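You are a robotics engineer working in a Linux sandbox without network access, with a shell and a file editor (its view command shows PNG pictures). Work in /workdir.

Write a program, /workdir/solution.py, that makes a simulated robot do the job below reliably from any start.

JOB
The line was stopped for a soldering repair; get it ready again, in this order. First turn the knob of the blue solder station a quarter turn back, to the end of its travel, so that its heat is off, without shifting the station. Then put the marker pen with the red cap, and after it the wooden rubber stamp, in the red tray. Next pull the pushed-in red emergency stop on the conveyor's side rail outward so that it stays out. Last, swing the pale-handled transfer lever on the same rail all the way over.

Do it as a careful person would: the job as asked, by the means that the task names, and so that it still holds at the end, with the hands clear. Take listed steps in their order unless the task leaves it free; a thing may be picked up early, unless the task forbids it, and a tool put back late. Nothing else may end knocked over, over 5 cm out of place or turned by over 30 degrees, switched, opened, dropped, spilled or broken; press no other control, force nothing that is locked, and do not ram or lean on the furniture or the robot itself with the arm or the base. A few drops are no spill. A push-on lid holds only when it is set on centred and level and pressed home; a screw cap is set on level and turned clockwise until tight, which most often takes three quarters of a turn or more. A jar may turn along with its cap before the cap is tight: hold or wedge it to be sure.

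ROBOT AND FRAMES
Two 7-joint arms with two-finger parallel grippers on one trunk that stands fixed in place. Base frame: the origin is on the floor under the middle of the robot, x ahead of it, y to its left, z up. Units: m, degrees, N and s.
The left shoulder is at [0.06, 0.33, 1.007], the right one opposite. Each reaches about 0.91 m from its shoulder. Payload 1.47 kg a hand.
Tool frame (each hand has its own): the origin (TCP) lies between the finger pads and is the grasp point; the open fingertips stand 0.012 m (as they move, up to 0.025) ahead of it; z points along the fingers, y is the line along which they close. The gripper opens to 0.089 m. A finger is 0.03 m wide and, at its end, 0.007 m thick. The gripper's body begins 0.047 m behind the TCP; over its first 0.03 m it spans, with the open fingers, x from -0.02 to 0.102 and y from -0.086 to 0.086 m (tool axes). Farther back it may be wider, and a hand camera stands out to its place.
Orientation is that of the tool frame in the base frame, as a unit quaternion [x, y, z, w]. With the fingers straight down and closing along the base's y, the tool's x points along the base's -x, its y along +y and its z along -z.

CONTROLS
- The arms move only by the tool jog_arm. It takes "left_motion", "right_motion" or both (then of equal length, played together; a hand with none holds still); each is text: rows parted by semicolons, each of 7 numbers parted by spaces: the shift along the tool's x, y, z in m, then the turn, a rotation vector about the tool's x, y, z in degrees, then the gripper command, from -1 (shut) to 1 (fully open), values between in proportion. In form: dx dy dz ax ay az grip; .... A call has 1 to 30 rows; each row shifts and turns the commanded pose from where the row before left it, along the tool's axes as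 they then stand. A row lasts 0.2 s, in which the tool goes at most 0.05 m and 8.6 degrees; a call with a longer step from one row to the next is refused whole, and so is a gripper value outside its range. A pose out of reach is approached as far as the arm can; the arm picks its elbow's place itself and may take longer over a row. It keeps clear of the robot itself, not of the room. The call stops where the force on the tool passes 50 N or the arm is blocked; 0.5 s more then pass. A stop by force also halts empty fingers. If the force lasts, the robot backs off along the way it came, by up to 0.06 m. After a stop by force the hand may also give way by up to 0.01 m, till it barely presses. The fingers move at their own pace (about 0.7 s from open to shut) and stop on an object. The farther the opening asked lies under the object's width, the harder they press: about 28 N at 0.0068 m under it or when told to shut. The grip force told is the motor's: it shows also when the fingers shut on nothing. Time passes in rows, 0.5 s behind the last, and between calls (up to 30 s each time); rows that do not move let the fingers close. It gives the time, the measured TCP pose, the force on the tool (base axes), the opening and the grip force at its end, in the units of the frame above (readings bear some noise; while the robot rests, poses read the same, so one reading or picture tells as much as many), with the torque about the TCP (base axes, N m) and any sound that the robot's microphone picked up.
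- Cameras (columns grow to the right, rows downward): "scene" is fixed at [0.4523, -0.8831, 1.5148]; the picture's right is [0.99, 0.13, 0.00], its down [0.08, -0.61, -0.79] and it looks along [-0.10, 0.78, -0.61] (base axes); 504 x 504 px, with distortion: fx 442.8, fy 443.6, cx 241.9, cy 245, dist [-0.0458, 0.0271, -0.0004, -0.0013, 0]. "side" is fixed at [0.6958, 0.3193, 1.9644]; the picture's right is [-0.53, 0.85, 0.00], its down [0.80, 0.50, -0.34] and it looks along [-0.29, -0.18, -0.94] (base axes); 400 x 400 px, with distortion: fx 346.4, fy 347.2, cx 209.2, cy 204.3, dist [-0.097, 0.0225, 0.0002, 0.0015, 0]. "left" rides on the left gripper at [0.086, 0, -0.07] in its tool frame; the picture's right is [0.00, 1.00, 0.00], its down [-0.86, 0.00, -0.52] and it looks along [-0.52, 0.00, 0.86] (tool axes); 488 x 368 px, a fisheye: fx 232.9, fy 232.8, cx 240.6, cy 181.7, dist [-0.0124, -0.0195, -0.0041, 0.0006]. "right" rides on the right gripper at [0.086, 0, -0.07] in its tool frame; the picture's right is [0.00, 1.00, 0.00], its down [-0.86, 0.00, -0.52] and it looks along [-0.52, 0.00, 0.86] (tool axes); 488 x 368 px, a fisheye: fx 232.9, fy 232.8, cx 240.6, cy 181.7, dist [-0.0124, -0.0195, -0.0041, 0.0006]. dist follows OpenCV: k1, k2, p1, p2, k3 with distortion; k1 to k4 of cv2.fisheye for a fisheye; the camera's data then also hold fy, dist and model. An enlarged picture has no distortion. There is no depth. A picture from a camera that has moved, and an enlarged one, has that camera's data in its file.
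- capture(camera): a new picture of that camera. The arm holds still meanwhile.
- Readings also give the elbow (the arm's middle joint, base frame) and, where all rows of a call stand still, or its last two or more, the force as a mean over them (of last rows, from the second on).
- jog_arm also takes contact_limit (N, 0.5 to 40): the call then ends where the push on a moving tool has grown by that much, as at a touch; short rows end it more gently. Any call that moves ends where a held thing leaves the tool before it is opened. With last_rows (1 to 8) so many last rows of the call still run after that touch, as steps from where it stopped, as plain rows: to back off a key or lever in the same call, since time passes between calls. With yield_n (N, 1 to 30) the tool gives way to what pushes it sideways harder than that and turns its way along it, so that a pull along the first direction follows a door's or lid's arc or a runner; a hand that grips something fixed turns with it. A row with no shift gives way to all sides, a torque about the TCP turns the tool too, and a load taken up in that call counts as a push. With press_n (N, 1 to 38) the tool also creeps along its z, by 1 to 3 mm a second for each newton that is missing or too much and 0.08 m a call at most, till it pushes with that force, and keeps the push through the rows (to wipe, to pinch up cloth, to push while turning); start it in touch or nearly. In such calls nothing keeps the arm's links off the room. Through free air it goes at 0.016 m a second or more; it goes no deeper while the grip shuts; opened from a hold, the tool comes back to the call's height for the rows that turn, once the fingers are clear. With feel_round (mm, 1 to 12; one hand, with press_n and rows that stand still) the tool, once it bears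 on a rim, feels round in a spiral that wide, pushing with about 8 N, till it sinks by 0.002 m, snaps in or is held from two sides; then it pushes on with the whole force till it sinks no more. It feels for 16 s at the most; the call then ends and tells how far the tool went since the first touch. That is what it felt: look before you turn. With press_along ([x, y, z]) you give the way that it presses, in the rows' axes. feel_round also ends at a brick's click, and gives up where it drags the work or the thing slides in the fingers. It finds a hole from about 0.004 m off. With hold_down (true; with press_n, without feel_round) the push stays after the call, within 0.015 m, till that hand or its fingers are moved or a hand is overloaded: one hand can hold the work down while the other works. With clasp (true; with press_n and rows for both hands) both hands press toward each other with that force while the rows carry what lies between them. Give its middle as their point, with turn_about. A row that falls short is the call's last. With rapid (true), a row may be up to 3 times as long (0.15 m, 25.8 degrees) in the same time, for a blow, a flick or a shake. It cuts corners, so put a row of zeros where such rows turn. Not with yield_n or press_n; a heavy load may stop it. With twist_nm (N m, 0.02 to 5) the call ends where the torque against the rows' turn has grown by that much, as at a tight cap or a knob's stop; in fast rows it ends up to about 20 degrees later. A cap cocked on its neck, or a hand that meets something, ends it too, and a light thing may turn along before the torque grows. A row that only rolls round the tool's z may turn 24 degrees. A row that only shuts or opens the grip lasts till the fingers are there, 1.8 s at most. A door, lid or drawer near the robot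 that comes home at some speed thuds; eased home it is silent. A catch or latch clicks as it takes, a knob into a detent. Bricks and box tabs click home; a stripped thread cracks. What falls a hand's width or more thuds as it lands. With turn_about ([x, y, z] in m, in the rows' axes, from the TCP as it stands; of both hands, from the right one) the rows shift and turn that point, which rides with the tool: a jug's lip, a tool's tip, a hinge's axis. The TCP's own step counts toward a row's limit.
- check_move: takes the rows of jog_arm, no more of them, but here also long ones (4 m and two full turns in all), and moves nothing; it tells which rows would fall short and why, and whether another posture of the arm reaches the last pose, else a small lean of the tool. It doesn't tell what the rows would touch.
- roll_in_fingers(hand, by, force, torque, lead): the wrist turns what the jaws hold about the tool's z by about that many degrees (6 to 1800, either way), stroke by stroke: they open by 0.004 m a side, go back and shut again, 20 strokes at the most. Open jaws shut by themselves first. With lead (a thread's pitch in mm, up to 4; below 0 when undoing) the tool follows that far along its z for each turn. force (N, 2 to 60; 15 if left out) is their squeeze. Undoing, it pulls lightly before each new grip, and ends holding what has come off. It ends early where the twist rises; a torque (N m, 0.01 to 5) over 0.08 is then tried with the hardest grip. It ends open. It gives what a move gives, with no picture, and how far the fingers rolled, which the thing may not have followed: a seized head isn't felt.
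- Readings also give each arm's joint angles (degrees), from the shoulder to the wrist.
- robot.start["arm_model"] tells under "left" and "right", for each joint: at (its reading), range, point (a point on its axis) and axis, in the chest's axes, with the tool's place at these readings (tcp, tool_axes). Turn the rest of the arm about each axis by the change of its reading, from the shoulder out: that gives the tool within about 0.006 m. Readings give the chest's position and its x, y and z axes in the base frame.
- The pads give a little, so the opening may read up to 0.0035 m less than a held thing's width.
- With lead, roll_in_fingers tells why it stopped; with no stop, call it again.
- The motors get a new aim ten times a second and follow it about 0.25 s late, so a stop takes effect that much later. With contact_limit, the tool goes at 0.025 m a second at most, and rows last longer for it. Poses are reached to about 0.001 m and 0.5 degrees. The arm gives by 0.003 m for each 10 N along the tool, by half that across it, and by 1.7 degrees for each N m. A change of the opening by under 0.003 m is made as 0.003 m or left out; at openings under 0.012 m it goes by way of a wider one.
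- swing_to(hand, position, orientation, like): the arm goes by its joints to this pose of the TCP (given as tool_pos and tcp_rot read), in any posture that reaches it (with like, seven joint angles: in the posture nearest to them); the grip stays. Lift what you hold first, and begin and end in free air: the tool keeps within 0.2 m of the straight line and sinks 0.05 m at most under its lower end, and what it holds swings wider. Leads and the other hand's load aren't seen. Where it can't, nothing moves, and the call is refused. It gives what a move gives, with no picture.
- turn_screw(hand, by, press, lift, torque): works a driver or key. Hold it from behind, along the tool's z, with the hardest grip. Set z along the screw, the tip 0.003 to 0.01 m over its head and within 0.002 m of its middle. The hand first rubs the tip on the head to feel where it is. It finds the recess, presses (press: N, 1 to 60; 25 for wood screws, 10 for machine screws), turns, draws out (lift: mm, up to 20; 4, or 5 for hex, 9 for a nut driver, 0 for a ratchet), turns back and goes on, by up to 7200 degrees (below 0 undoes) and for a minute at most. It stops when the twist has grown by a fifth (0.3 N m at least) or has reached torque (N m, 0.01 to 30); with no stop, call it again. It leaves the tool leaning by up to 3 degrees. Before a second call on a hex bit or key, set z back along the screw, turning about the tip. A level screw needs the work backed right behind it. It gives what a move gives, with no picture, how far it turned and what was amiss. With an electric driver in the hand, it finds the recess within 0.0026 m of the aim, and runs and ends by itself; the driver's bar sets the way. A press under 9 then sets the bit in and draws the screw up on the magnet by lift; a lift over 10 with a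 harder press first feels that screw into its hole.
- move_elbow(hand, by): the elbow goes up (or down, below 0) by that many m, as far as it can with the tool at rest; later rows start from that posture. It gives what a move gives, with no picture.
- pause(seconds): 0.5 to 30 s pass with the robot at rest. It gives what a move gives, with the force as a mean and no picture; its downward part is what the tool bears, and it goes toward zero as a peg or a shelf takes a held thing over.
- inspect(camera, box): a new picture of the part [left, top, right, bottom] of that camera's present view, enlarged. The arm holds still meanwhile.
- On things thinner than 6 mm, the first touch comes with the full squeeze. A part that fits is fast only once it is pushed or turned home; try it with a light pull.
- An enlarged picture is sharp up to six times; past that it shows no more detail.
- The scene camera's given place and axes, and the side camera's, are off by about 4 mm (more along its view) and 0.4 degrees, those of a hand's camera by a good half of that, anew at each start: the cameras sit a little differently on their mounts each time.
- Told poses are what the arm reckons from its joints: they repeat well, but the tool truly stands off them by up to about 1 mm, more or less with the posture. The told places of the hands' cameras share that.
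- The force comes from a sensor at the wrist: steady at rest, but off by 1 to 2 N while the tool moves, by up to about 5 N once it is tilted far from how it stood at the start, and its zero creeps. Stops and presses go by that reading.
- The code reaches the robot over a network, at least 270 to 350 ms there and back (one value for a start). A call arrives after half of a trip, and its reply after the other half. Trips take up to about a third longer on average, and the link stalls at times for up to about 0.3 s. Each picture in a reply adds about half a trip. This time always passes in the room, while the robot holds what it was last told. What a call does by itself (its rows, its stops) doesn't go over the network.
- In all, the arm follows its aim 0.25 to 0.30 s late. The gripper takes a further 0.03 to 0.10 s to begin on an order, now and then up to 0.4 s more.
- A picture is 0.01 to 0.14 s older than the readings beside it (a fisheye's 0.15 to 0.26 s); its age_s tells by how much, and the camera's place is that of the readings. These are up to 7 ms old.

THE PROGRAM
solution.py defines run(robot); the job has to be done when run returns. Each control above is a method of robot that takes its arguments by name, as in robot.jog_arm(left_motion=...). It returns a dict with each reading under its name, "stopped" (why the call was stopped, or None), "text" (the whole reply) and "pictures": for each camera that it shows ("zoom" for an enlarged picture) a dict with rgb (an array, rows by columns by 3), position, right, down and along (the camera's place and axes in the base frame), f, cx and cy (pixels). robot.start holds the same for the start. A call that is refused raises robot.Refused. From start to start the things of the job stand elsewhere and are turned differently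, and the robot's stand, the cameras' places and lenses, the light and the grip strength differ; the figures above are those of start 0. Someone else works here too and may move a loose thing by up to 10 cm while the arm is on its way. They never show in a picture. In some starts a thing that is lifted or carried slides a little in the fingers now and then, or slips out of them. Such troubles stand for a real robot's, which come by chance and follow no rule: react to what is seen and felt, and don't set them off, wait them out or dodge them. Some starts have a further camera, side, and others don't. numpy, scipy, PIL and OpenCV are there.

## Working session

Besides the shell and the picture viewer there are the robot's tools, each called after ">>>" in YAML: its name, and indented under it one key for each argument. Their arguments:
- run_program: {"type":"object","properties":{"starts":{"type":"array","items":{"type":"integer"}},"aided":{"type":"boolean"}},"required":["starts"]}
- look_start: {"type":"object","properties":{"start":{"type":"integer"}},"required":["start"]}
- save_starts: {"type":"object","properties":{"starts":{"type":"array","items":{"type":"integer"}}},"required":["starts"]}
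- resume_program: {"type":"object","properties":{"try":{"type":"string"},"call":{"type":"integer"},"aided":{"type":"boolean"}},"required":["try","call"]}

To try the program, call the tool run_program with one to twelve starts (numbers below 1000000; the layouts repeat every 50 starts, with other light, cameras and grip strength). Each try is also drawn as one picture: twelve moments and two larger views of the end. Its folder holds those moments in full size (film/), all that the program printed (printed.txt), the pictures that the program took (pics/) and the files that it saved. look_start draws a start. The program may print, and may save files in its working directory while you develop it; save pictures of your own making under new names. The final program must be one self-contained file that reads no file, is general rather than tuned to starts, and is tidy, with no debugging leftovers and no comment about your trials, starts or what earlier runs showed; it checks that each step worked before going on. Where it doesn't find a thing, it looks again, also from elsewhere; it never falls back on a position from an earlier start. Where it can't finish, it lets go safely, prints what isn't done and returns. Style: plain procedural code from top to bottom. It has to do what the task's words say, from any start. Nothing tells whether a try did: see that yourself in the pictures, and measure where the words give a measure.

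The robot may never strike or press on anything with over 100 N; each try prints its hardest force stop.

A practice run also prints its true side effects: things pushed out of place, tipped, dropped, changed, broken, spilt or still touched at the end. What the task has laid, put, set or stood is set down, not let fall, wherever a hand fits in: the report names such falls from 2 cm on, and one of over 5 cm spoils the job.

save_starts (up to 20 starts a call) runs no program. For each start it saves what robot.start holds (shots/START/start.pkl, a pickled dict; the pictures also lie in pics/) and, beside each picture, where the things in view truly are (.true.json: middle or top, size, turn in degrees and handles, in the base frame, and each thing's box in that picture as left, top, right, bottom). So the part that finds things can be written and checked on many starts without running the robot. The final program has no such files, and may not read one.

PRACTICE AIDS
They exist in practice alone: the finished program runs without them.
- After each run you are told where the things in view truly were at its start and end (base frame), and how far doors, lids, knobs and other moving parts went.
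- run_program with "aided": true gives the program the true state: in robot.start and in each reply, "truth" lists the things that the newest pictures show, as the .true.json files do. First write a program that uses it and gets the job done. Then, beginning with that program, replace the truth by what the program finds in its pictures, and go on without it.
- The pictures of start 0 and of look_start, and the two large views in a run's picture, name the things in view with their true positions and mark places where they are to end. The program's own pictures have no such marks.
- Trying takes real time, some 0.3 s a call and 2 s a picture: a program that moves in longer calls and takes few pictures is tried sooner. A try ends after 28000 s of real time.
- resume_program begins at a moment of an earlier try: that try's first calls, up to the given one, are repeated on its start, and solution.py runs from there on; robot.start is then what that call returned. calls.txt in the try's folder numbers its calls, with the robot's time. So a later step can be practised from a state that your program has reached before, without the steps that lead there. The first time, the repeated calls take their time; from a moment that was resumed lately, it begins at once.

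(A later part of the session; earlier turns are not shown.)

```bash
cd /workdir && ls && cat mk.sh && wc -l src/*.py && cat src/a_head.py src/b_see.py
```

```text
bad.pkl
c1.py
c2.py
c3.py
c4.py
c5.py
c6.py
c7.py
cal.pkl
cands.pkl
debug_tail.py
dev.py
ed.py
explore2.py
geo.py
k2.py
k3.py
k4.py
k5.py
k6.py
k7.py
k8.py
k9.py
kin.py
lg.sh
lib1.py
m1.py
m2.py
mf.py
mk.sh
mont.py
p1.py
p2.py
p3.py
pics
q1.py
q2.py
q3.py
q4.py
q5.py
q6.py
q7.py
q8.py
runs
s1.py
s2.py
s3.py
s4.py
s5.py
s6.py
s7.py
set.pkl
shots
sl.py
solution.py
src
src_bak1
src_bak2
start0
stress_base.py
stress_tail.py
summ.py
t1.py
t2.py
t3.py
t4.py
t5.py
t6.py
t7.py
t8.py
t9.py
v
#!/bin/sh
cd /workdir
cat src/*.py > solution.py
[ "$1" = final ] || cat debug_tail.py >> solution.py
[ "$1" = stress ] && cat stress_tail.py >> solution.py
python -c "import ast;ast.parse(open('solution.py').read())" && wc -l solution.py
  188 src/a_head.py
  147 src/b_see.py
  167 src/c_find.py
  174 src/d_plan.py
  167 src/e_move.py
  335 src/f_tasks.py
 1178 total
"""Gets the line ready: heat off, marker and stamp into the tray, stop pulled out, lever swung over.

Things are found in the hand cameras' pictures by fitting their outlines to colour. The left hand
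works on the bench, the right hand on the conveyor's rail. Lengths are in m, angles in degrees;
a pose is a pair (position, rotation matrix).
"""
from itertools import product
from types import SimpleNamespace

import cv2
import numpy as np
from scipy.spatial.transform import Rotation

X, Y, Z = LEVEL = np.eye(3)
OPEN, RELEASE = 0.089, 0.013
BENCH_GUESS = 0.765
SWING_HEIGHT = 0.3
LIKE_ENOUGH = 0.55
SHOULDERS = {"left": np.array([0.06, 0.33, 1.007]), "right": np.array([0.06, -0.33, 1.007])}
# The middle and half-width of the square in which each hand looks for its work.
FIELDS = {"left": (np.array([0.56, 0.33, 0]), 0.47), "right": (np.array([0.31, -0.33, 0]), 0.35)}
# Where each hand looks from: the arm's bearing and reach, the camera's heading and the tool's pitch.
VANTAGES = {"left": [(-15, 0.48, -15, 30), (-40, 0.5, -40, 15), (15, 0.55, 15, 15), (-15, 0.42, -15, 0),
                     (-10, 0.68, -10, 25)],
            "right": [(0, 0.29, -90, 10), (22, 0.33, -90, 0), (-35, 0.33, -90, 0), (0, 0.36, 0, 0)]}
# With the elbow inward the left wrist has room to roll both ways at the knob.
KNOB_POSTURE = [59, 66, -137, 131, 55, 103, 94]


# ---------------------------------------------------------------- geometry

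def turn(axis, degrees):
    """Rotation matrix about a unit axis."""
    x, y, z = axis
    cross = np.array([[0.0, -z, y], [z, 0.0, -x], [-y, x, 0.0]])
    angle = np.radians(degrees)
    return LEVEL + np.sin(angle) * cross + (1 - np.cos(angle)) * cross @ cross


def turn_between(first, second):
    """Rotation vector (degrees, base axes) from one orientation to another."""
    return Rotation.from_matrix(second @ first.T).as_rotvec(degrees=True)


def facing(heading, pitch=0):
    """Tool orientation with the camera toward heading and the fingers down, tipped that way by pitch."""
    return turn(Z, heading) @ turn(Y, -pitch) @ turn(X, 180)


def wrap(degrees):
    return (degrees + 180) % 360 - 180


def bearing(vector):
    return np.degrees(np.arctan2(vector[..., 1], vector[..., 0]))


def length(vector):
    return np.sqrt(np.sum(vector * vector, axis=-1))


def outward(pose, points):
    """Points of a pose's own frame in the base frame."""
    return pose[0] + points @ pose[1].T


def inward(pose, points):
    """Base-frame points in a pose's own frame."""
    return (points - pose[0]) @ pose[1]


def chain(frame, pose):
    """A pose that is given in a frame's own axes, in the base frame."""
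    return frame[0] + frame[1] @ pose[0], frame[1] @ pose[1]


def relative(frame, pose):
    """A base-frame pose in a frame's own axes."""
    return inward(frame, pose[0]), frame[1].T @ pose[1]


def backed(pose, distance):
    """A tool pose drawn back along the fingers."""
    return pose[0] - distance * pose[1][..., 2], pose[1]


def raised(pose, height):
    return pose[0] + np.multiply.outer(height, Z), pose[1]


def block(xs, ys, zs):
    return np.array(list(product(xs, ys, zs)), float)


def lathe(axis, profile):
    """Rings round the x or z axis; the profile lists (place along the axis, radius)."""
    angles = np.linspace(0, 2 * np.pi, 20, endpoint=False)
    ring = np.outer(np.cos(angles), Y) + np.outer(np.sin(angles), np.cross(axis, Y))
    return np.vstack([along * axis + radius * ring for along, radius in profile])


# ---------------------------------------------------------------- the things, as convex coloured parts
# A part is (colour, points); one that need not show also gives the side from which it can be seen.

# Origin on the bench under the knob's foot, x pointing into the front panel.
STATION = [("blue", block((0.002, 0.14), (-0.148, -0.0685), (0, 0.03))),
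           ("yellow", block((0.009, 0.0675), (-0.142, -0.0825), (0.03, 0.034))),
           ("blue", block((0.0015, 0.1425), (-0.056, 0.056), (0.002, 0.084)))]
IRON_HOLDER = block((0.035, 0.125), (-0.153, -0.09), (0, 0.135))
# Origin at the knob's foot.
KNOB_HEIGHT, KNOB_LENGTH, KNOB_WIDTH, KNOB_OFF = 0.028, 0.018, 0.0255, 2.5
KNOB = lathe(X, [(-0.0166, 0.0112), (-0.0158, 0.012), (-0.0015, 0.0126)])
# Origin in the middle of the underside, x along the long side.
TRAY_INSIDE, TRAY_FLOOR, TRAY_RIM, TRAY_NUDGE = np.array([0.096, 0.066]), 0.004, 0.05, 0.033
TRAY = [("red", np.vstack([block((-0.1005, 0.1005), (-0.0708, 0.0708), (0, TRAY_RIM)),
                           block((-0.1045, 0.1045), (-0.0755, 0.0755), (0.041, 0.045))]))]
TRAY_WALLS = [wall * [side, side, 1] for side in (-1, 1)
              for wall in (block((TRAY_INSIDE[0], 0.105), (-0.076, 0.076), (0, TRAY_RIM)),
                           block((-0.105, 0.105), (TRAY_INSIDE[1], 0.076), (0, TRAY_RIM)))]
# Origin in the middle, x toward the cap.
MARKER = [("red", lathe(X, [(-0.0675, 0.008), (-0.06, 0.008)])),
          ("red", lathe(X, [(0.021, 0.009), (0.064, 0.009), (0.0675, 0.006)])),
          ("white", lathe(X, [(along, 0.0082) for along in (-0.06, -0.04, -0.02, 0, 0.019)]))]
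# Origin in the middle of the rubber, x along the block, z up the handle.
STAMP = [("wood", block(np.linspace(-0.0302, 0.0302, 7), (-0.015, 0, 0.015), (0.003, 0.02))),
         ("wood", lathe(Z, [(0.02, 0.0076), (0.04, 0.0076)])),
         ("wood", lathe(Z, [(0.039, 0.0076), (0.054, 0.0155), (0.066, 0.0155), (0.076, 0.008)])),
         ("label", block((-0.0235, 0.0235), (-0.0153,), (0.008, 0.018)), -Y),
         ("rubber", block((-0.0285, 0.0285), (-0.0138, 0.0138), (0.003, 0)), -Z)]
# Origin in the middle of the cap's top, x along the rail.
STOP_TRAVEL, STOP_WIDTH = 0.012, 0.054
STOP = [("glossy red", np.vstack([block((-0.044, 0.044), (-0.022, 0.022), (0,)),
                                  block((-0.043, 0.043), (-0.0275, 0.0275), (-0.005, -0.0185))])),
        ("glossy red", block((-0.0525, -0.047), (-0.0205, 0.0205), (-0.006, -0.0475))),
        ("glossy red", block((0.047, 0.0525), (-0.0205, 0.0205), (-0.006, -0.0475)))]
# Origin on the pivot, z up the lever.
LEVER_THROW, LEVER_GRIP, LEVER_WIDTH = 50, 0.168, 0.029
LEVER = [("pale blue", lathe(Z, [(0.088, 0.0125), (0.168, 0.0125)])),
         ("grey", lathe(Z, [(0.168, 0.0145), (0.186, 0.0145)]), Z),
         ("glossy blue", lathe(Z, [(0.186, 0.014)]))]


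def fingertip(opening):
    """How far ahead of the TCP the fingertips stand."""
    return np.sqrt(0.055 ** 2 - (opening / 2 - 0.009) ** 2) - 0.03


def finger_pieces(opening):
    """Corners (y, z) of a finger's pad and of its linkage, in the tool frame."""
    half, tip = opening / 2, fingertip(opening)
    return ([(half, tip), (half + 0.007, tip), (half + 0.012, tip - 0.02), (half + 0.012, tip - 0.045),
             (half, tip - 0.04)],
            [(half + 0.004, tip - 0.04), (half + 0.018, tip - 0.04), (0.054 + 0.5 * half, -0.058), (half, -0.058)])


def kind(parts, size, rests, telltales, solids=None, yaws=range(0, 360, 15)):
    """What is known of a thing: its parts, the half-width of a view that holds it, its ways of resting
    (orientation, origin's height over the bench), its tell-tale patches (colour, middle, area range),
    the boxes that the hand must keep clear of, and the turns about the vertical to try."""
    outlines = [part[1] for part in parts]
    return SimpleNamespace(parts=parts, size=size, rests=rests, telltales=telltales, yaws=yaws,
                           points=np.vstack(outlines),
                           lows=np.array([points.min(axis=0) for points in solids or outlines]),
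                           highs=np.array([points.max(axis=0) for points in solids or outlines]))


KINDS = {
    "solder station": kind(STATION, 0.26, [(LEVEL, 0)], [("yellow", (0.038, -0.112, 0.033), 0.0008, 0.007)],
                           solids=[STATION[0][1], STATION[2][1], IRON_HOLDER, KNOB + KNOB_HEIGHT * Z]),
    "tray": kind(TRAY, 0.2, [(LEVEL, 0)], [("red", (0, 0, 0.035), 0.006, 0.09)], solids=TRAY_WALLS,
                 yaws=range(0, 180, 15)),
    "marker": kind(MARKER, 0.13, [(LEVEL, 0.009)],
                   [("red", (0.044, 0, 0), 0.0003, 0.0025), ("white", (-0.02, 0, 0), 0.0005, 0.003)]),
    "stamp": kind(STAMP, 0.1, [(LEVEL, 0), (turn(X, 90), 0.0155), (turn(X, -90), 0.0155),
                               (turn(Y, 104), 0.03), (turn(Y, -104), 0.03)],
                  [("wood", (0, 0, along), 0.0007, 0.009) for along in (0.032, 0.044, 0.056)]),
    "emergency stop": kind(STOP, 0.11, [(LEVEL, 0.02)], [("red", (0, 0, -0.01), 0.002, 0.016)],
                           yaws=range(0, 180, 15)),
    "lever": kind(LEVER, 0.13, [(LEVEL, -0.065)], [("pale blue", (0, 0, 0.14), 0.0004, 0.012)], yaws=[0]),
}
ON_BENCH = ("solder station", "tray", "marker", "stamp")
# Where the things to be carried can be taken: (cost, point, line along which the fingers close, width).
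HANDLES = {
    "marker": [(abs(along) / 0.015, along * X, Y, 0.017) for along in (0, 0.02, -0.02, 0.045, -0.045)],
    "stamp": [*[(0, 0.059 * Z, turn(Z, yaw) @ X, 0.031) for yaw in range(0, 180, 30)],
              (2, 0.011 * Z, X, 0.06), (2, 0.011 * Z, Y, 0.03), (2.5, 0.038 * Z, Z, 0.076),
              (3, 0.01 * Z + 0.026 * X, Z, 0.02), (3, 0.01 * Z - 0.026 * X, Z, 0.02)],
}

# ---------------------------------------------------------------- seeing

def project(picture, points):
    """Pixels of base-frame points in a hand camera's picture, fisheye or enlarged."""
    axes = np.array([picture["right"], picture["down"], picture["along"]])
    x, y, z = np.moveaxis((points - picture["position"]) @ axes.T, -1, 0)
    if picture.get("model") == "fisheye":
        radius = np.hypot(x, y) + 1e-9
        angle = np.arctan2(radius, z)
        scale = angle * np.polyval([*picture["dist"][::-1], 1], angle ** 2) / radius
    else:
        scale = 1 / np.maximum(z, 1e-6)
    return (picture["f"] * x * scale + picture["cx"],
            picture.get("fy", picture["f"]) * y * scale + picture["cy"])


def ramp(value, edge, width):
    """From -1 well below the edge to 1 well above it."""
    return np.clip((value - edge) / width, -1, 1)


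def colour_evidence(rgb):
    """For each colour, how far each pixel speaks for it (1) or against it (-1)."""
    logs = np.log(rgb + 0.02)
    warm, golden = logs[..., 0] - logs[..., 1], logs[..., 1] - logs[..., 2]
    tint, bright = warm + golden, rgb.max(axis=2)
    rules = {
        "red": [np.maximum(ramp(warm, 0.45, 0.15), ramp((warm - golden) * bright, 0.22, 0.08)),
                ramp(-golden, -0.35, 0.1)],
        "blue": [ramp(-tint, 0.1, 0.1), ramp(-golden, 0.05, 0.05)],
        "yellow": [ramp(golden, 0.5, 0.15), ramp(-warm, -0.35, 0.1)],
        "wood": [ramp(tint, 0.28, 0.06), ramp(golden, 0.16, 0.04), ramp(-golden, -0.5, 0.1),
                 ramp(-warm, -0.55, 0.1)],
        "white": [ramp(-golden, -0.06, 0.035), ramp(tint, -0.15, 0.05), ramp(-warm, -0.4, 0.15),
                  ramp(bright, 0.55, 0.15)],
        "pale blue": [ramp(-warm * bright, 0.035, 0.02), ramp(tint, -0.35, 0.08), ramp(bright, 0.48, 0.1)],
        "glare": [ramp(-tint, -0.015, 0.015), ramp(tint, -0.35, 0.08), ramp(bright, 1, 0.02)],
    }
    evidence = {name: np.min(terms, axis=0) for name, terms in rules.items()}
    evidence["label"] = np.minimum(0, -evidence["wood"])
    evidence["rubber"] = np.minimum(0, evidence["red"])
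    evidence["glossy red"] = np.maximum(evidence["red"], np.minimum(0, ramp(rgb.min(axis=2), 0.9, 0.1)))
    evidence["glossy blue"] = np.maximum(evidence["pale blue"], evidence["glare"])
    evidence["grey"] = np.maximum(0, evidence["pale blue"])
    return evidence


def plan_view(picture, centre, reach, size=200):
    """The picture laid onto the level plane through centre, as edges and colour evidence; rows run along x."""
    step = 2 * reach / size
    offsets = (np.arange(size) - (size - 1) / 2) * step
    columns, rows = project(picture, centre + offsets[:, None, None] * X + offsets[None, :, None] * Y)
    columns, rows = columns.astype(np.float32), rows.astype(np.float32)
    rgb = cv2.remap(picture["balanced"], columns, rows, cv2.INTER_LINEAR)
    known = cv2.remap(picture["free"], columns, rows, cv2.INTER_NEAREST)
    edges = cv2.morphologyEx(cv2.GaussianBlur(np.log(rgb + 0.05), (0, 0), 1), cv2.MORPH_GRADIENT, np.ones((5, 5)))
    return SimpleNamespace(eye=picture["position"], centre=centre, step=step, size=size, known=known,
                           edges=np.minimum(edges.max(axis=2), 0.35),
                           evidence={name: value * known for name, value in colour_evidence(rgb).items()})


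def paint(view, parts, pose):
    """Picture of a thing at a pose in a plan view: each pixel holds the number of its part, or 0."""
    labels = np.zeros((view.size, view.size), np.uint8)
    for number, (_, points, *side) in enumerate(parts, 1):
        if side and (inward(pose, view.eye) - points[0]) @ side[0] < 0:
            continue
        rays = outward(pose, points) - view.eye
        scale = (view.centre[2] - view.eye[2]) / np.minimum(rays[:, 2:], -0.005)
        spots = (view.eye + rays * scale - view.centre)[:, 1::-1] / view.step + (view.size - 1) / 2
        hull = cv2.convexHull(np.round(np.clip(spots, -2000, 2000) * 16).astype(np.int32))
        cv2.fillConvexPoly(labels, hull, number, shift=4)
    return labels


def gain(views, parts, pose):
    """Area of the right colour less area of the wrong colour under a thing's outline."""
    total = 0.0
    for view in views:
        labels = paint(view, parts, pose)
        for number, part in enumerate(parts, 1):
            total += float(view.evidence[part[0]][labels == number].sum()) * view.step ** 2
    return total


def likeness(views, parts, pose, least_share=0.5):
    """How well a thing explains its poorest view: each colour fills its parts and ends at them."""
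    colours, marks = [part[0] for part in parts if len(part) == 2], []
    for view in views:
        labels = paint(view, parts, pose)
        inside = (labels > 0).astype(np.uint8)
        near, far = (cv2.dilate(inside, np.ones((width, width), np.uint8)) for width in (7, 19))
        border = (far > near) & (view.known > 0)
        if view.known[inside > 0].sum() <= least_share * inside.sum() or not border.any():
            return -1.0
        for colour in set(colours):
            numbers = [number for number, part in enumerate(parts, 1) if part[0] == colour]
            area = np.isin(labels, numbers)
            shown = view.evidence[colour][area & (view.known > 0)]
            marks.append(float(np.mean(shown > 0)) if len(shown) > 0.6 * least_share * area.sum() else 0.0)
        marks.append(1 - float(np.mean(view.evidence[colours[-1]][border] > 0)))
    return min(marks)


def sharpness(view, parts, pose):
    """How strong an edge runs along a thing's outline."""
    inside = (paint(view, parts, pose) > 0).astype(np.uint8)
    outline = cv2.morphologyEx(inside, cv2.MORPH_GRADIENT, np.ones((2, 2))) * view.known
    return float((view.edges * outline).sum() / max(1, outline.sum()))


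def climb(score, start, steps, rounds=5):
    """Pattern search for the values with the highest score; a step of 0 keeps that value."""
    best, steps = np.array(start, float), np.array(steps, float)
    top = score(best)
    for _ in range(rounds):
        for _ in range(25):
            before = best
            for move in np.diag(steps)[steps > 0]:
                for trial in (best + move, best - move):
                    value = score(trial)
                    if value > top:
                        best, top = trial, value
                        break
            if best is before:
                break
            onward = 2 * best - before
            value = score(onward)
            if value > top:
                best, top = onward, value
        steps /= 2
    return best


def refine(views, parts, pose, steps):
    """The pose nearby that fits the views best; steps are for x, y, z and the turn about the vertical."""
    pivot = outward(pose, np.vstack([part[1] for part in parts]).mean(axis=0))

    def moved(change):
        rotation = turn(Z, change[3])
        return pivot + change[:3] + rotation @ (pose[0] - pivot), rotation @ pose[1]

    reluctance = np.array([1e-3, 1e-3, 1e-3, 1e-6])
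    return moved(climb(lambda change: gain(views, parts, moved(change)) - reluctance @ np.abs(change),
                       np.zeros(4), steps))
```

```bash
cd /workdir && cat src/c_find.py src/d_plan.py
```

```text
def patches(view, colour, smallest, largest):
    """Middles of the patches of a colour whose area is within bounds, the largest first."""
    mask = cv2.morphologyEx((view.evidence[colour] > 0).astype(np.uint8), cv2.MORPH_OPEN, np.ones((2, 2)))
    _, _, stats, middles = cv2.connectedComponentsWithStats(mask)
    areas = stats[:, cv2.CC_STAT_AREA] * view.step ** 2
    offsets = (middles[:, ::-1] - view.size / 2) * view.step
    return [view.centre + [*offsets[index], 0] for index in np.argsort(-areas)
            if index > 0 and smallest < areas[index] < largest][:5]


def in_tray(rig, points):
    """For each point, whether it is within the tray's walls."""
    return np.all(np.abs(inward(rig.things["tray"], points)[..., :2]) < TRAY_INSIDE + 0.005, axis=-1)


def surface_under(rig, point):
    return rig.bench + (TRAY_FLOOR if "tray" in rig.things and in_tray(rig, point) else 0)


def set_bench(rig, height):
    """Takes a measured height for the bench and for what stands on it."""
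    rig.things = {name: raised(pose, height - rig.bench) for name, pose in rig.things.items()}
    rig.bench = height


def through_wall(rig, name, pose):
    """Whether a thing to be carried would, at that pose, stick through the tray's wall."""
    if name not in HANDLES or "tray" not in rig.things:
        return False
    inside = in_tray(rig, outward(pose, KINDS[name].points))
    return inside.any() and not inside.all()


def spot(picture, name, rig, expected, reach):
    """Pose of the named thing within reach of the expected one, or None if the picture doesn't show it."""
    thing = KINDS[name]

    def merit(pose):
        odds = 1 + 0.025 * np.trace(pose[1].T @ expected[1]) - 0.3 * through_wall(rig, name, pose)
        return odds * gain(views, thing.parts, pose)

    height = rig.bench + thing.rests[0][1] + thing.telltales[0][1][2]
    wide = plan_view(picture, np.array([*expected[0][:2], height]), reach, int(reach / 0.0015))
    best, best_score = None, 0.0
    for colour, middle, smallest, largest in thing.telltales:
        for point in patches(wide, colour, smallest, largest):
            views = [plan_view(picture, point, thing.size)]
            surface = surface_under(rig, point) if name in HANDLES else rig.bench
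            fits = []
            for rest, lift in thing.rests:
                ray = point - picture["position"]
                anchor = point + ray * (surface + lift + rest[2] @ middle - point[2]) / ray[2]
                rotations = [turn(Z, yaw) @ rest for yaw in thing.yaws]
                guesses = [(anchor - rotation @ middle, rotation) for rotation in rotations]
                fits += [refine(views, thing.parts, guess, (0.008, 0.008, 0, 8))
                         for guess in sorted(guesses, key=merit)[-3:]]
            for pose in fits:
                mark = likeness(views, thing.parts, pose)
                score = merit(pose) * (mark * sharpness(views[0], thing.parts, pose)) ** 2
                if mark > LIKE_ENOUGH and score > best_score:
                    best, best_score = pose, score
    return best


def views_of(pictures, name, pose):
    thing = KINDS[name]
    return [plan_view(picture, outward(pose, np.array(thing.telltales[0][1])), thing.size) for picture in pictures]


def confirm(pictures, name, pose, steps=(0.003, 0.003, 0, 2), least_share=0.5):
    """The thing's pose refined from where it is believed to be, or None if it isn't seen there."""
    views, parts = views_of(pictures, name, pose), KINDS[name].parts
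    fit = refine(views, parts, pose, steps)
    stayed = length(fit[0] - pose[0]) < 0.02 and length(turn_between(pose[1], fit[1])) < 20
    return fit if stayed and likeness(views, parts, fit, least_share) > LIKE_ENOUGH else None


def finger_contrast(picture, brightness, tool, offset):
    """How sharply the open fingertips' edges show where a camera this far off its place would see them."""
    shares = np.linspace(0.1, 0.9, 10)[:, None]
    total = 0.0
    for side in (-1, 1):
        corners = np.array([[0.015, 0.0524, -0.0044], [0.015, 0.0524, 0.0116], [0.015, 0.0448, 0.0116],
                            [-0.015, 0.0448, 0.0116], [-0.015, 0.0448, -0.0164]]) * [1, side, 1]
        edges = np.array([first + shares * (second - first) for first, second in zip(corners, corners[1:])])
        pixels = np.stack(project(picture, outward(tool, edges - offset)), axis=-1)
        along = np.gradient(pixels, axis=1)
        across = 1.2 * side * along[..., ::-1] * [-1, 1] / np.linalg.norm(along, axis=2, keepdims=True)
        outer, inner = (cv2.remap(brightness, (pixels + sign * across).astype(np.float32), None,
                                  cv2.INTER_LINEAR) for sign in (1, -1))
        total += float(np.mean(outer - inner))
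    return total


def calibrate(picture, tool):
    """A hand camera's true offset on its mount, from the open fingertips, and its white, from the gripper."""
    rgb = picture["rgb"].astype(np.float32)
    brightness = cv2.GaussianBlur(rgb.max(axis=2), (0, 0), 0.8)
    grid = np.linspace(-0.006, 0.006, 9)
    first = max(block(grid, grid, grid), key=lambda offset: finger_contrast(picture, brightness, tool, offset))
    offset = climb(lambda offset: finger_contrast(picture, brightness, tool, offset), first, [0.001] * 3)
    middle = rgb.shape[1] // 2
    white = np.median(rgb[-18:-2, middle - 50:middle + 50], axis=(0, 1))
    return SimpleNamespace(offset=offset, white=white / white.max(), middle=(picture["cx"], picture["cy"]))


def prepare(picture, tool, camera, opening):
    """Corrects the camera's place, balances the colours and masks out the gripper."""
    rgb = np.minimum(cv2.GaussianBlur(picture["rgb"].astype(np.float32), (0, 0), 0.6) / camera.white, 255)
    bright = rgb.max(axis=2)
    picture = {**picture, "position": picture["position"] + tool[1] @ camera.offset,
               "balanced": (rgb / np.percentile(bright[bright > 8], 70)).astype(np.float32)}
    hidden = np.zeros(bright.shape, np.uint8)
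    if picture.get("model") == "fisheye":
        hidden[bright < 8] = hidden[int(picture["cy"] + 0.58 * picture["f"]):] = 1
        for piece, side in product(finger_pieces(opening), (-1, 1)):
            corners = np.array([(x, side * y, z) for x in (-0.015, 0.015) for y, z in piece])
            pixels = np.round(np.stack(project(picture, outward(tool, corners)), axis=-1)).astype(np.int32)
            cv2.fillConvexPoly(hidden, cv2.convexHull(pixels), 1)
    return {**picture, "free": 1 - cv2.dilate(hidden, np.ones((5, 5), np.uint8)).astype(np.float32)}


def knob_contrast(picture, blue, foot, gap):
    """How much darker the inside of the knob's outline is than the outside, gap pixels to either side."""
    hull = cv2.convexHull(np.stack(project(picture, outward(foot, KNOB)), axis=-1).astype(np.float32))[:, 0]
    edges = np.roll(hull, -1, axis=0) - hull
    sizes = np.linalg.norm(edges, axis=1) + 1e-6
    across = gap * edges[:, ::-1] * [1, -1] / sizes[:, None]
    outer, inner = (cv2.remap(blue, (hull + edges / 2 + sign * across)[None].astype(np.float32), None,
                              cv2.INTER_LINEAR)[0] for sign in (1, -1))
    return float(np.average(np.clip(outer - inner, -0.5, 0.5), weights=sizes))


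def fit_knob(pictures, foot):
    """Pose of the knob's foot from enlarged pictures, or None if they don't show it near that guess."""
    blues = [np.log(picture["balanced"][..., 2] + 0.02) for picture in pictures]

    def score(place, gap):
        return np.mean([knob_contrast(picture, blue, (place, foot[1]), gap)
                        for picture, blue in zip(pictures, blues)])

    grid = np.linspace(-0.006, 0.006, 7)
    place = max(foot[0] + block(grid, grid, grid), key=lambda trial: score(trial, 9))
    for gap in (6, 2.5):
        place = climb(lambda trial: score(trial, gap), place, [gap * 0.0002] * 3)
    return (place, foot[1]) if score(place, 2.5) > 0.25 else None


def pointer_angle(picture, foot):
    """Clockwise angle of the knob's white line from straight up, or None if it doesn't show."""
    offsets = np.linspace(-0.012, 0.012, 121)
    face = block([-KNOB_LENGTH], offsets, offsets).reshape(121, 121, 3)
    pixels = np.stack(project(picture, outward(foot, face)), axis=-1).astype(np.float32)
    bright = cv2.remap(picture["balanced"].min(axis=2), pixels, None, cv2.INTER_LINEAR)
    inside = np.hypot(face[..., 1], face[..., 2]) < 0.012
    dark, light = np.percentile(bright[inside], (50, 99.3))
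    count, labels = cv2.connectedComponents((inside & (bright > (dark + light) / 2)).astype(np.uint8))
    for line in sorted((face[labels == number, 1:] for number in range(1, count)), key=len, reverse=True):
        if len(line) < 100 or light < 1.8 * dark:
            break
        middle = line.mean(axis=0)
        spreads, directions = np.linalg.eigh(np.cov(line.T))
        along = directions[:, 1] * np.sign(directions[:, 1] @ middle)
        if along @ middle > max(0.004, 0.9 * length(middle)) and spreads[1] > 4 * spreads[0]:
            return float(np.degrees(np.arctan2(-along[0], along[1])))
    return None


# ---------------------------------------------------------------- planning the left hand's work

def wrist_of(hand, tool):
    """Where an arm's wrist joint is for a tool pose: behind the hand, set off toward the shoulder."""
    behind, along = backed(tool, 0.246)[0], tool[1][..., 2]
    across = np.cross(along, np.cross(SHOULDERS[hand] - behind, along))
    return behind + 0.076 * across / length(across)[..., None]


def wound(hand, tool):
    """Bearing of the arm, and how far the hand is turned from having its camera on the far side."""
    arm = bearing(backed(tool, 0.246)[0] - SHOULDERS[hand])
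    return arm, wrap(bearing(tool[1][..., 0]) - arm)


def strain(tool):
    """Cost of a tool pose, or of many: it grows as the left arm nears its full stretch, its fold or its
    wrist's stop."""
    span, twist = length(wrist_of("left", tool) - SHOULDERS["left"]), abs(wound("left", tool)[1])
    cost = np.maximum(0, span - 0.615) / 0.008 + np.maximum(0, 0.22 - span) / 0.03 + (twist / 130) ** 4
    return np.where((0.16 < span) & (span < 0.642) & (twist < 150) & (tool[1][..., 2, 2] < -0.6), cost, np.inf)


def finger_points(opening):
    """Outline of the fingers and their knuckles in the tool frame."""
    half, tip = opening / 2, fingertip(opening)
    corners = np.array([(half, tip), (half + 0.007, tip), (half + 0.013, tip - 0.02), (half + 0.014, tip - 0.04),
                        (half + 0.018, tip - 0.048), (0.054 + 0.72 * half, -0.045), (0.056, -0.085)])
    outline = np.vstack([np.linspace(first, second, 2 + int(length(second - first) / 0.008))
                         for first, second in zip(corners, corners[1:])])
    return np.array([(x, side * y, z) for x in (-0.015, 0, 0.015) for side in (-1, 1) for y, z in outline])


HAND_BODY = np.vstack([block((-0.02, 0, 0.02), np.linspace(-0.05, 0.05, 9), (-0.043, -0.07)),
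                       block((-0.038, 0, 0.038), (-0.05, 0, 0.05), (-0.1, -0.13, -0.16, -0.19)),
                       block((-0.056,), (-0.02, 0, 0.02), (-0.078, -0.1, -0.12)),
                       block((0.04, 0.06, 0.08, 0.092, 0.104), (-0.02, 0, 0.02), (-0.06,)),
                       block((0.116,), (-0.02, 0, 0.02), (-0.07, -0.085, -0.1))])


def arm_points(tool, fingers):
    """Points on the hand and on the underside of the forearm."""
    forearm = np.linspace(wrist_of("left", tool), SHOULDERS["left"], 12)[:6] - 0.06 * Z
    return np.vstack([outward(tool, fingers), outward(tool, HAND_BODY), forearm])


def distances(points, name, pose):
    """How far each point is from a thing."""
    local = inward(pose, points)[:, None]
    gaps = np.maximum(np.maximum(KINDS[name].lows - local, local - KINDS[name].highs), 0)
    return np.sqrt((gaps * gaps).sum(axis=2).min(axis=1))


def clearance(rig, points, apart_from=None):
    """Least distance of the points from the things on the bench."""
    return min(distances(points, name, rig.things[name]).min() for name in ON_BENCH if name != apart_from)


def crowding(gap, wanted):
    """Cost of leaving a smaller gap than wanted."""
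    return np.inf if gap < 0.003 else 4 * max(0, 1 - gap / wanted) ** 2


def way_in(tool, opening):
    """Points that the hand and forearm pass through on the last stretch to a pose, or on the first from it."""
    fingers = finger_points(opening)
    return np.vstack([arm_points(backed(tool, distance), fingers) for distance in (0, 0.025, 0.05)])


def grips(rig, name):
    """Ways of taking a thing where it lies, each with its cost, the tool's pose in the thing's frame,
    the thing's width there and the opening to come with."""
    pose, present, options = rig.things[name], wound("left", rig.aim["left"])[1], []
    for (cost, point, closing, width), side in product(HANDLES[name], (1, -1)):
        middle, closing = outward(pose, point), side * pose[1] @ closing
        if abs(closing[2]) > 0.3:
            continue
        upright = facing(bearing(closing) + 90) @ turn(X, -np.degrees(np.arcsin(closing[2])))
        for pitch in (0, 10, -10, 20, -20, 28, -28, 36):
            rotation = upright @ turn(Y, pitch)
            sunk = surface_under(rig, middle) + 0.0015 - middle[2] - (finger_points(width) @ rotation[2]).min()
            tool = backed((middle, rotation), max(0.005, sunk / -rotation[2, 2]))
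            effort = (cost + max(strain(tool), strain(backed(tool, 0.13))) + max(pitch / 30, -pitch / 12)
                      + abs(wound("left", tool)[1] - present) / 150)
            for opening, risk in ((min(OPEN, width + 0.024), 0), (width + 0.012, 3)) if effort < np.inf else ():
                points = way_in(tool, opening)
                total = effort + risk + crowding(clearance(rig, points, name), 0.014)
                if total < np.inf and distances(points, name, pose).min() > 0.002:
                    options.append(SimpleNamespace(cost=total, pose=relative(pose, tool), width=width, opening=opening))
                    break
    return options


def leanings(name, rotation):
    """Turns in a thing's own axes with which it may be set down, since it settles by itself: (cost, turn).
    What lies may be rolled about its long axis, and a lying stamp may have its handle raised."""
    axis = X if name == "marker" else Z
    hinge = np.cross(axis, rotation[2])
    if length(hinge) < 0.5:
        return [(0, LEVEL)]
    rolls = [((roll / 22) ** 2, turn(axis, roll)) for roll in (0, 10, -10, 20, -20, 30, -30)]
    tilts = [(tilt / 60, turn(hinge / length(hinge), tilt)) for tilt in (15, 30, 45, 60, 75)]
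    return rolls if name == "marker" else rolls + tilts


def berths(rig, name):
    """Places for a thing in the tray, on its floor or else on what lies there: costs, origins and orientations."""
    tray, pose, points = rig.things["tray"], rig.things[name], KINDS[name].points
    square = bearing(tray[1][:, 0]) - bearing(pose[1][:, 0])
    floor = outward(tray, block(np.linspace(-0.06, 0.06, 13), np.linspace(-0.036, 0.036, 9), [0.01]))
    to_walls = distances(floor, "tray", tray)
    leans = [(cost, lean, (points @ pose[1][2]).min() - (points @ lean.T @ pose[1][2]).min())
             for cost, lean in leanings(name, pose[1])]
    options = []
    for yaw in (0, 20, 40, 140, 160, 180, 200, 220, 320, 340) if name == "marker" else range(0, 360, 30):
        rotation = turn(Z, square + yaw) @ pose[1]
        turned = points @ rotation.T
        anchor = np.array([*(turned.min(axis=0) + turned.max(axis=0))[:2] / 2, turned[:, 2].min() - TRAY_FLOOR])
        for place in block((-0.05, -0.03, -0.015, 0, 0.015, 0.03, 0.05), np.linspace(-0.036, 0.036, 7), (0, 0.022)):
            origin = outward(tray, place) - anchor
            if not in_tray(rig, origin + turned).all():
                continue
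            cost = crowding(clearance(rig, origin + turned, name), 0.028) + (place[1] / 0.045) ** 4 + place[2] / 0.003
            if name == "marker":
                room = np.minimum(to_walls, distances(floor, name, (origin, rotation))).max()
                cost += crowding(room - 0.018, 0.034)
            options += [(cost + extra, origin + rise * Z, rotation @ lean) for extra, lean, rise in leans]
    return [np.array(column) for column in zip(*options)]


def plan(rig, name, options):
    """The best of the grips on a thing, with the tool pose that sets it in the tray; None if there is none."""
    berth_costs, *places = berths(rig, name)
    best, least = None, np.inf
    for grip in sorted(options, key=lambda option: option.cost):
        tools, opening = chain(places, grip.pose), grip.width + RELEASE
        lowest = tools[0][:, 2] + (tools[1][:, 2] @ finger_points(opening).T).min(axis=1)
        drops = np.maximum(0, rig.bench + TRAY_FLOOR + 0.0005 - lowest)
        tools, taken = raised(tools, drops), wound("left", chain(rig.things[name], grip.pose))[1]
        costs = (grip.cost + berth_costs + strain(raised(tools, 0.09)) + np.where(drops < 0.018, drops / 0.008, np.inf)
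                 + abs(wound("left", tools)[1] - taken) / 250)
        for index in np.argsort(costs):
            if costs[index] >= least:
                break
            tool = tools[0][index], tools[1][index]
            cost = costs[index] + crowding(clearance(rig, way_in(tool, opening), name), 0.014)
            if cost < least:
                best, least = (grip, tool), cost
    return best


def nudges(rig, name):
    """Pushes on the tray's walls that make room for taking a thing: (cost, first tool pose, last tool pose)."""
    tray, options = rig.things["tray"], []
    for way, half in zip(np.array([X, -X, Y, -Y]) @ tray[1].T, np.repeat(TRAY_INSIDE, 2)):
        after = SimpleNamespace(**vars(rig))
        after.things = {**rig.things, "tray": (tray[0] + TRAY_NUDGE * way, tray[1])}
        if (clearance(after, outward(after.things["tray"], np.vstack(TRAY_WALLS)), "tray") < 0.003
                or not plan(after, name, grips(after, name))):
            continue
        for wall, pitch in product((half, -half - 0.009), (0, 20, 36)):
            rotation = facing(bearing(tray[0] - SHOULDERS["left"]), pitch)
            points = finger_points(0) @ rotation.T
            tips = points[points[:, 2] < points[:, 2].min() + 0.02]
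            touch = tray[0] + wall * way + 0.033 * Z - tips[:, 2].min() * Z - [*tips.mean(axis=0)[:2], 0]
            touch -= way * ((tips - tips.mean(axis=0)) @ way).max()
            first, last = (touch - 0.012 * way, rotation), (touch + TRAY_NUDGE * way, rotation)
            cost = (max(strain(raised(first, 0.06)), strain(raised(last, 0.06))) + pitch / 30 + (wall < 0)
                    + crowding(clearance(rig, way_in(first, 0)), 0.014)
                    + crowding(clearance(after, way_in(last, 0), "tray"), 0.014))
            options.append((cost, first, last))
    return [option for option in options if option[0] < np.inf]
```

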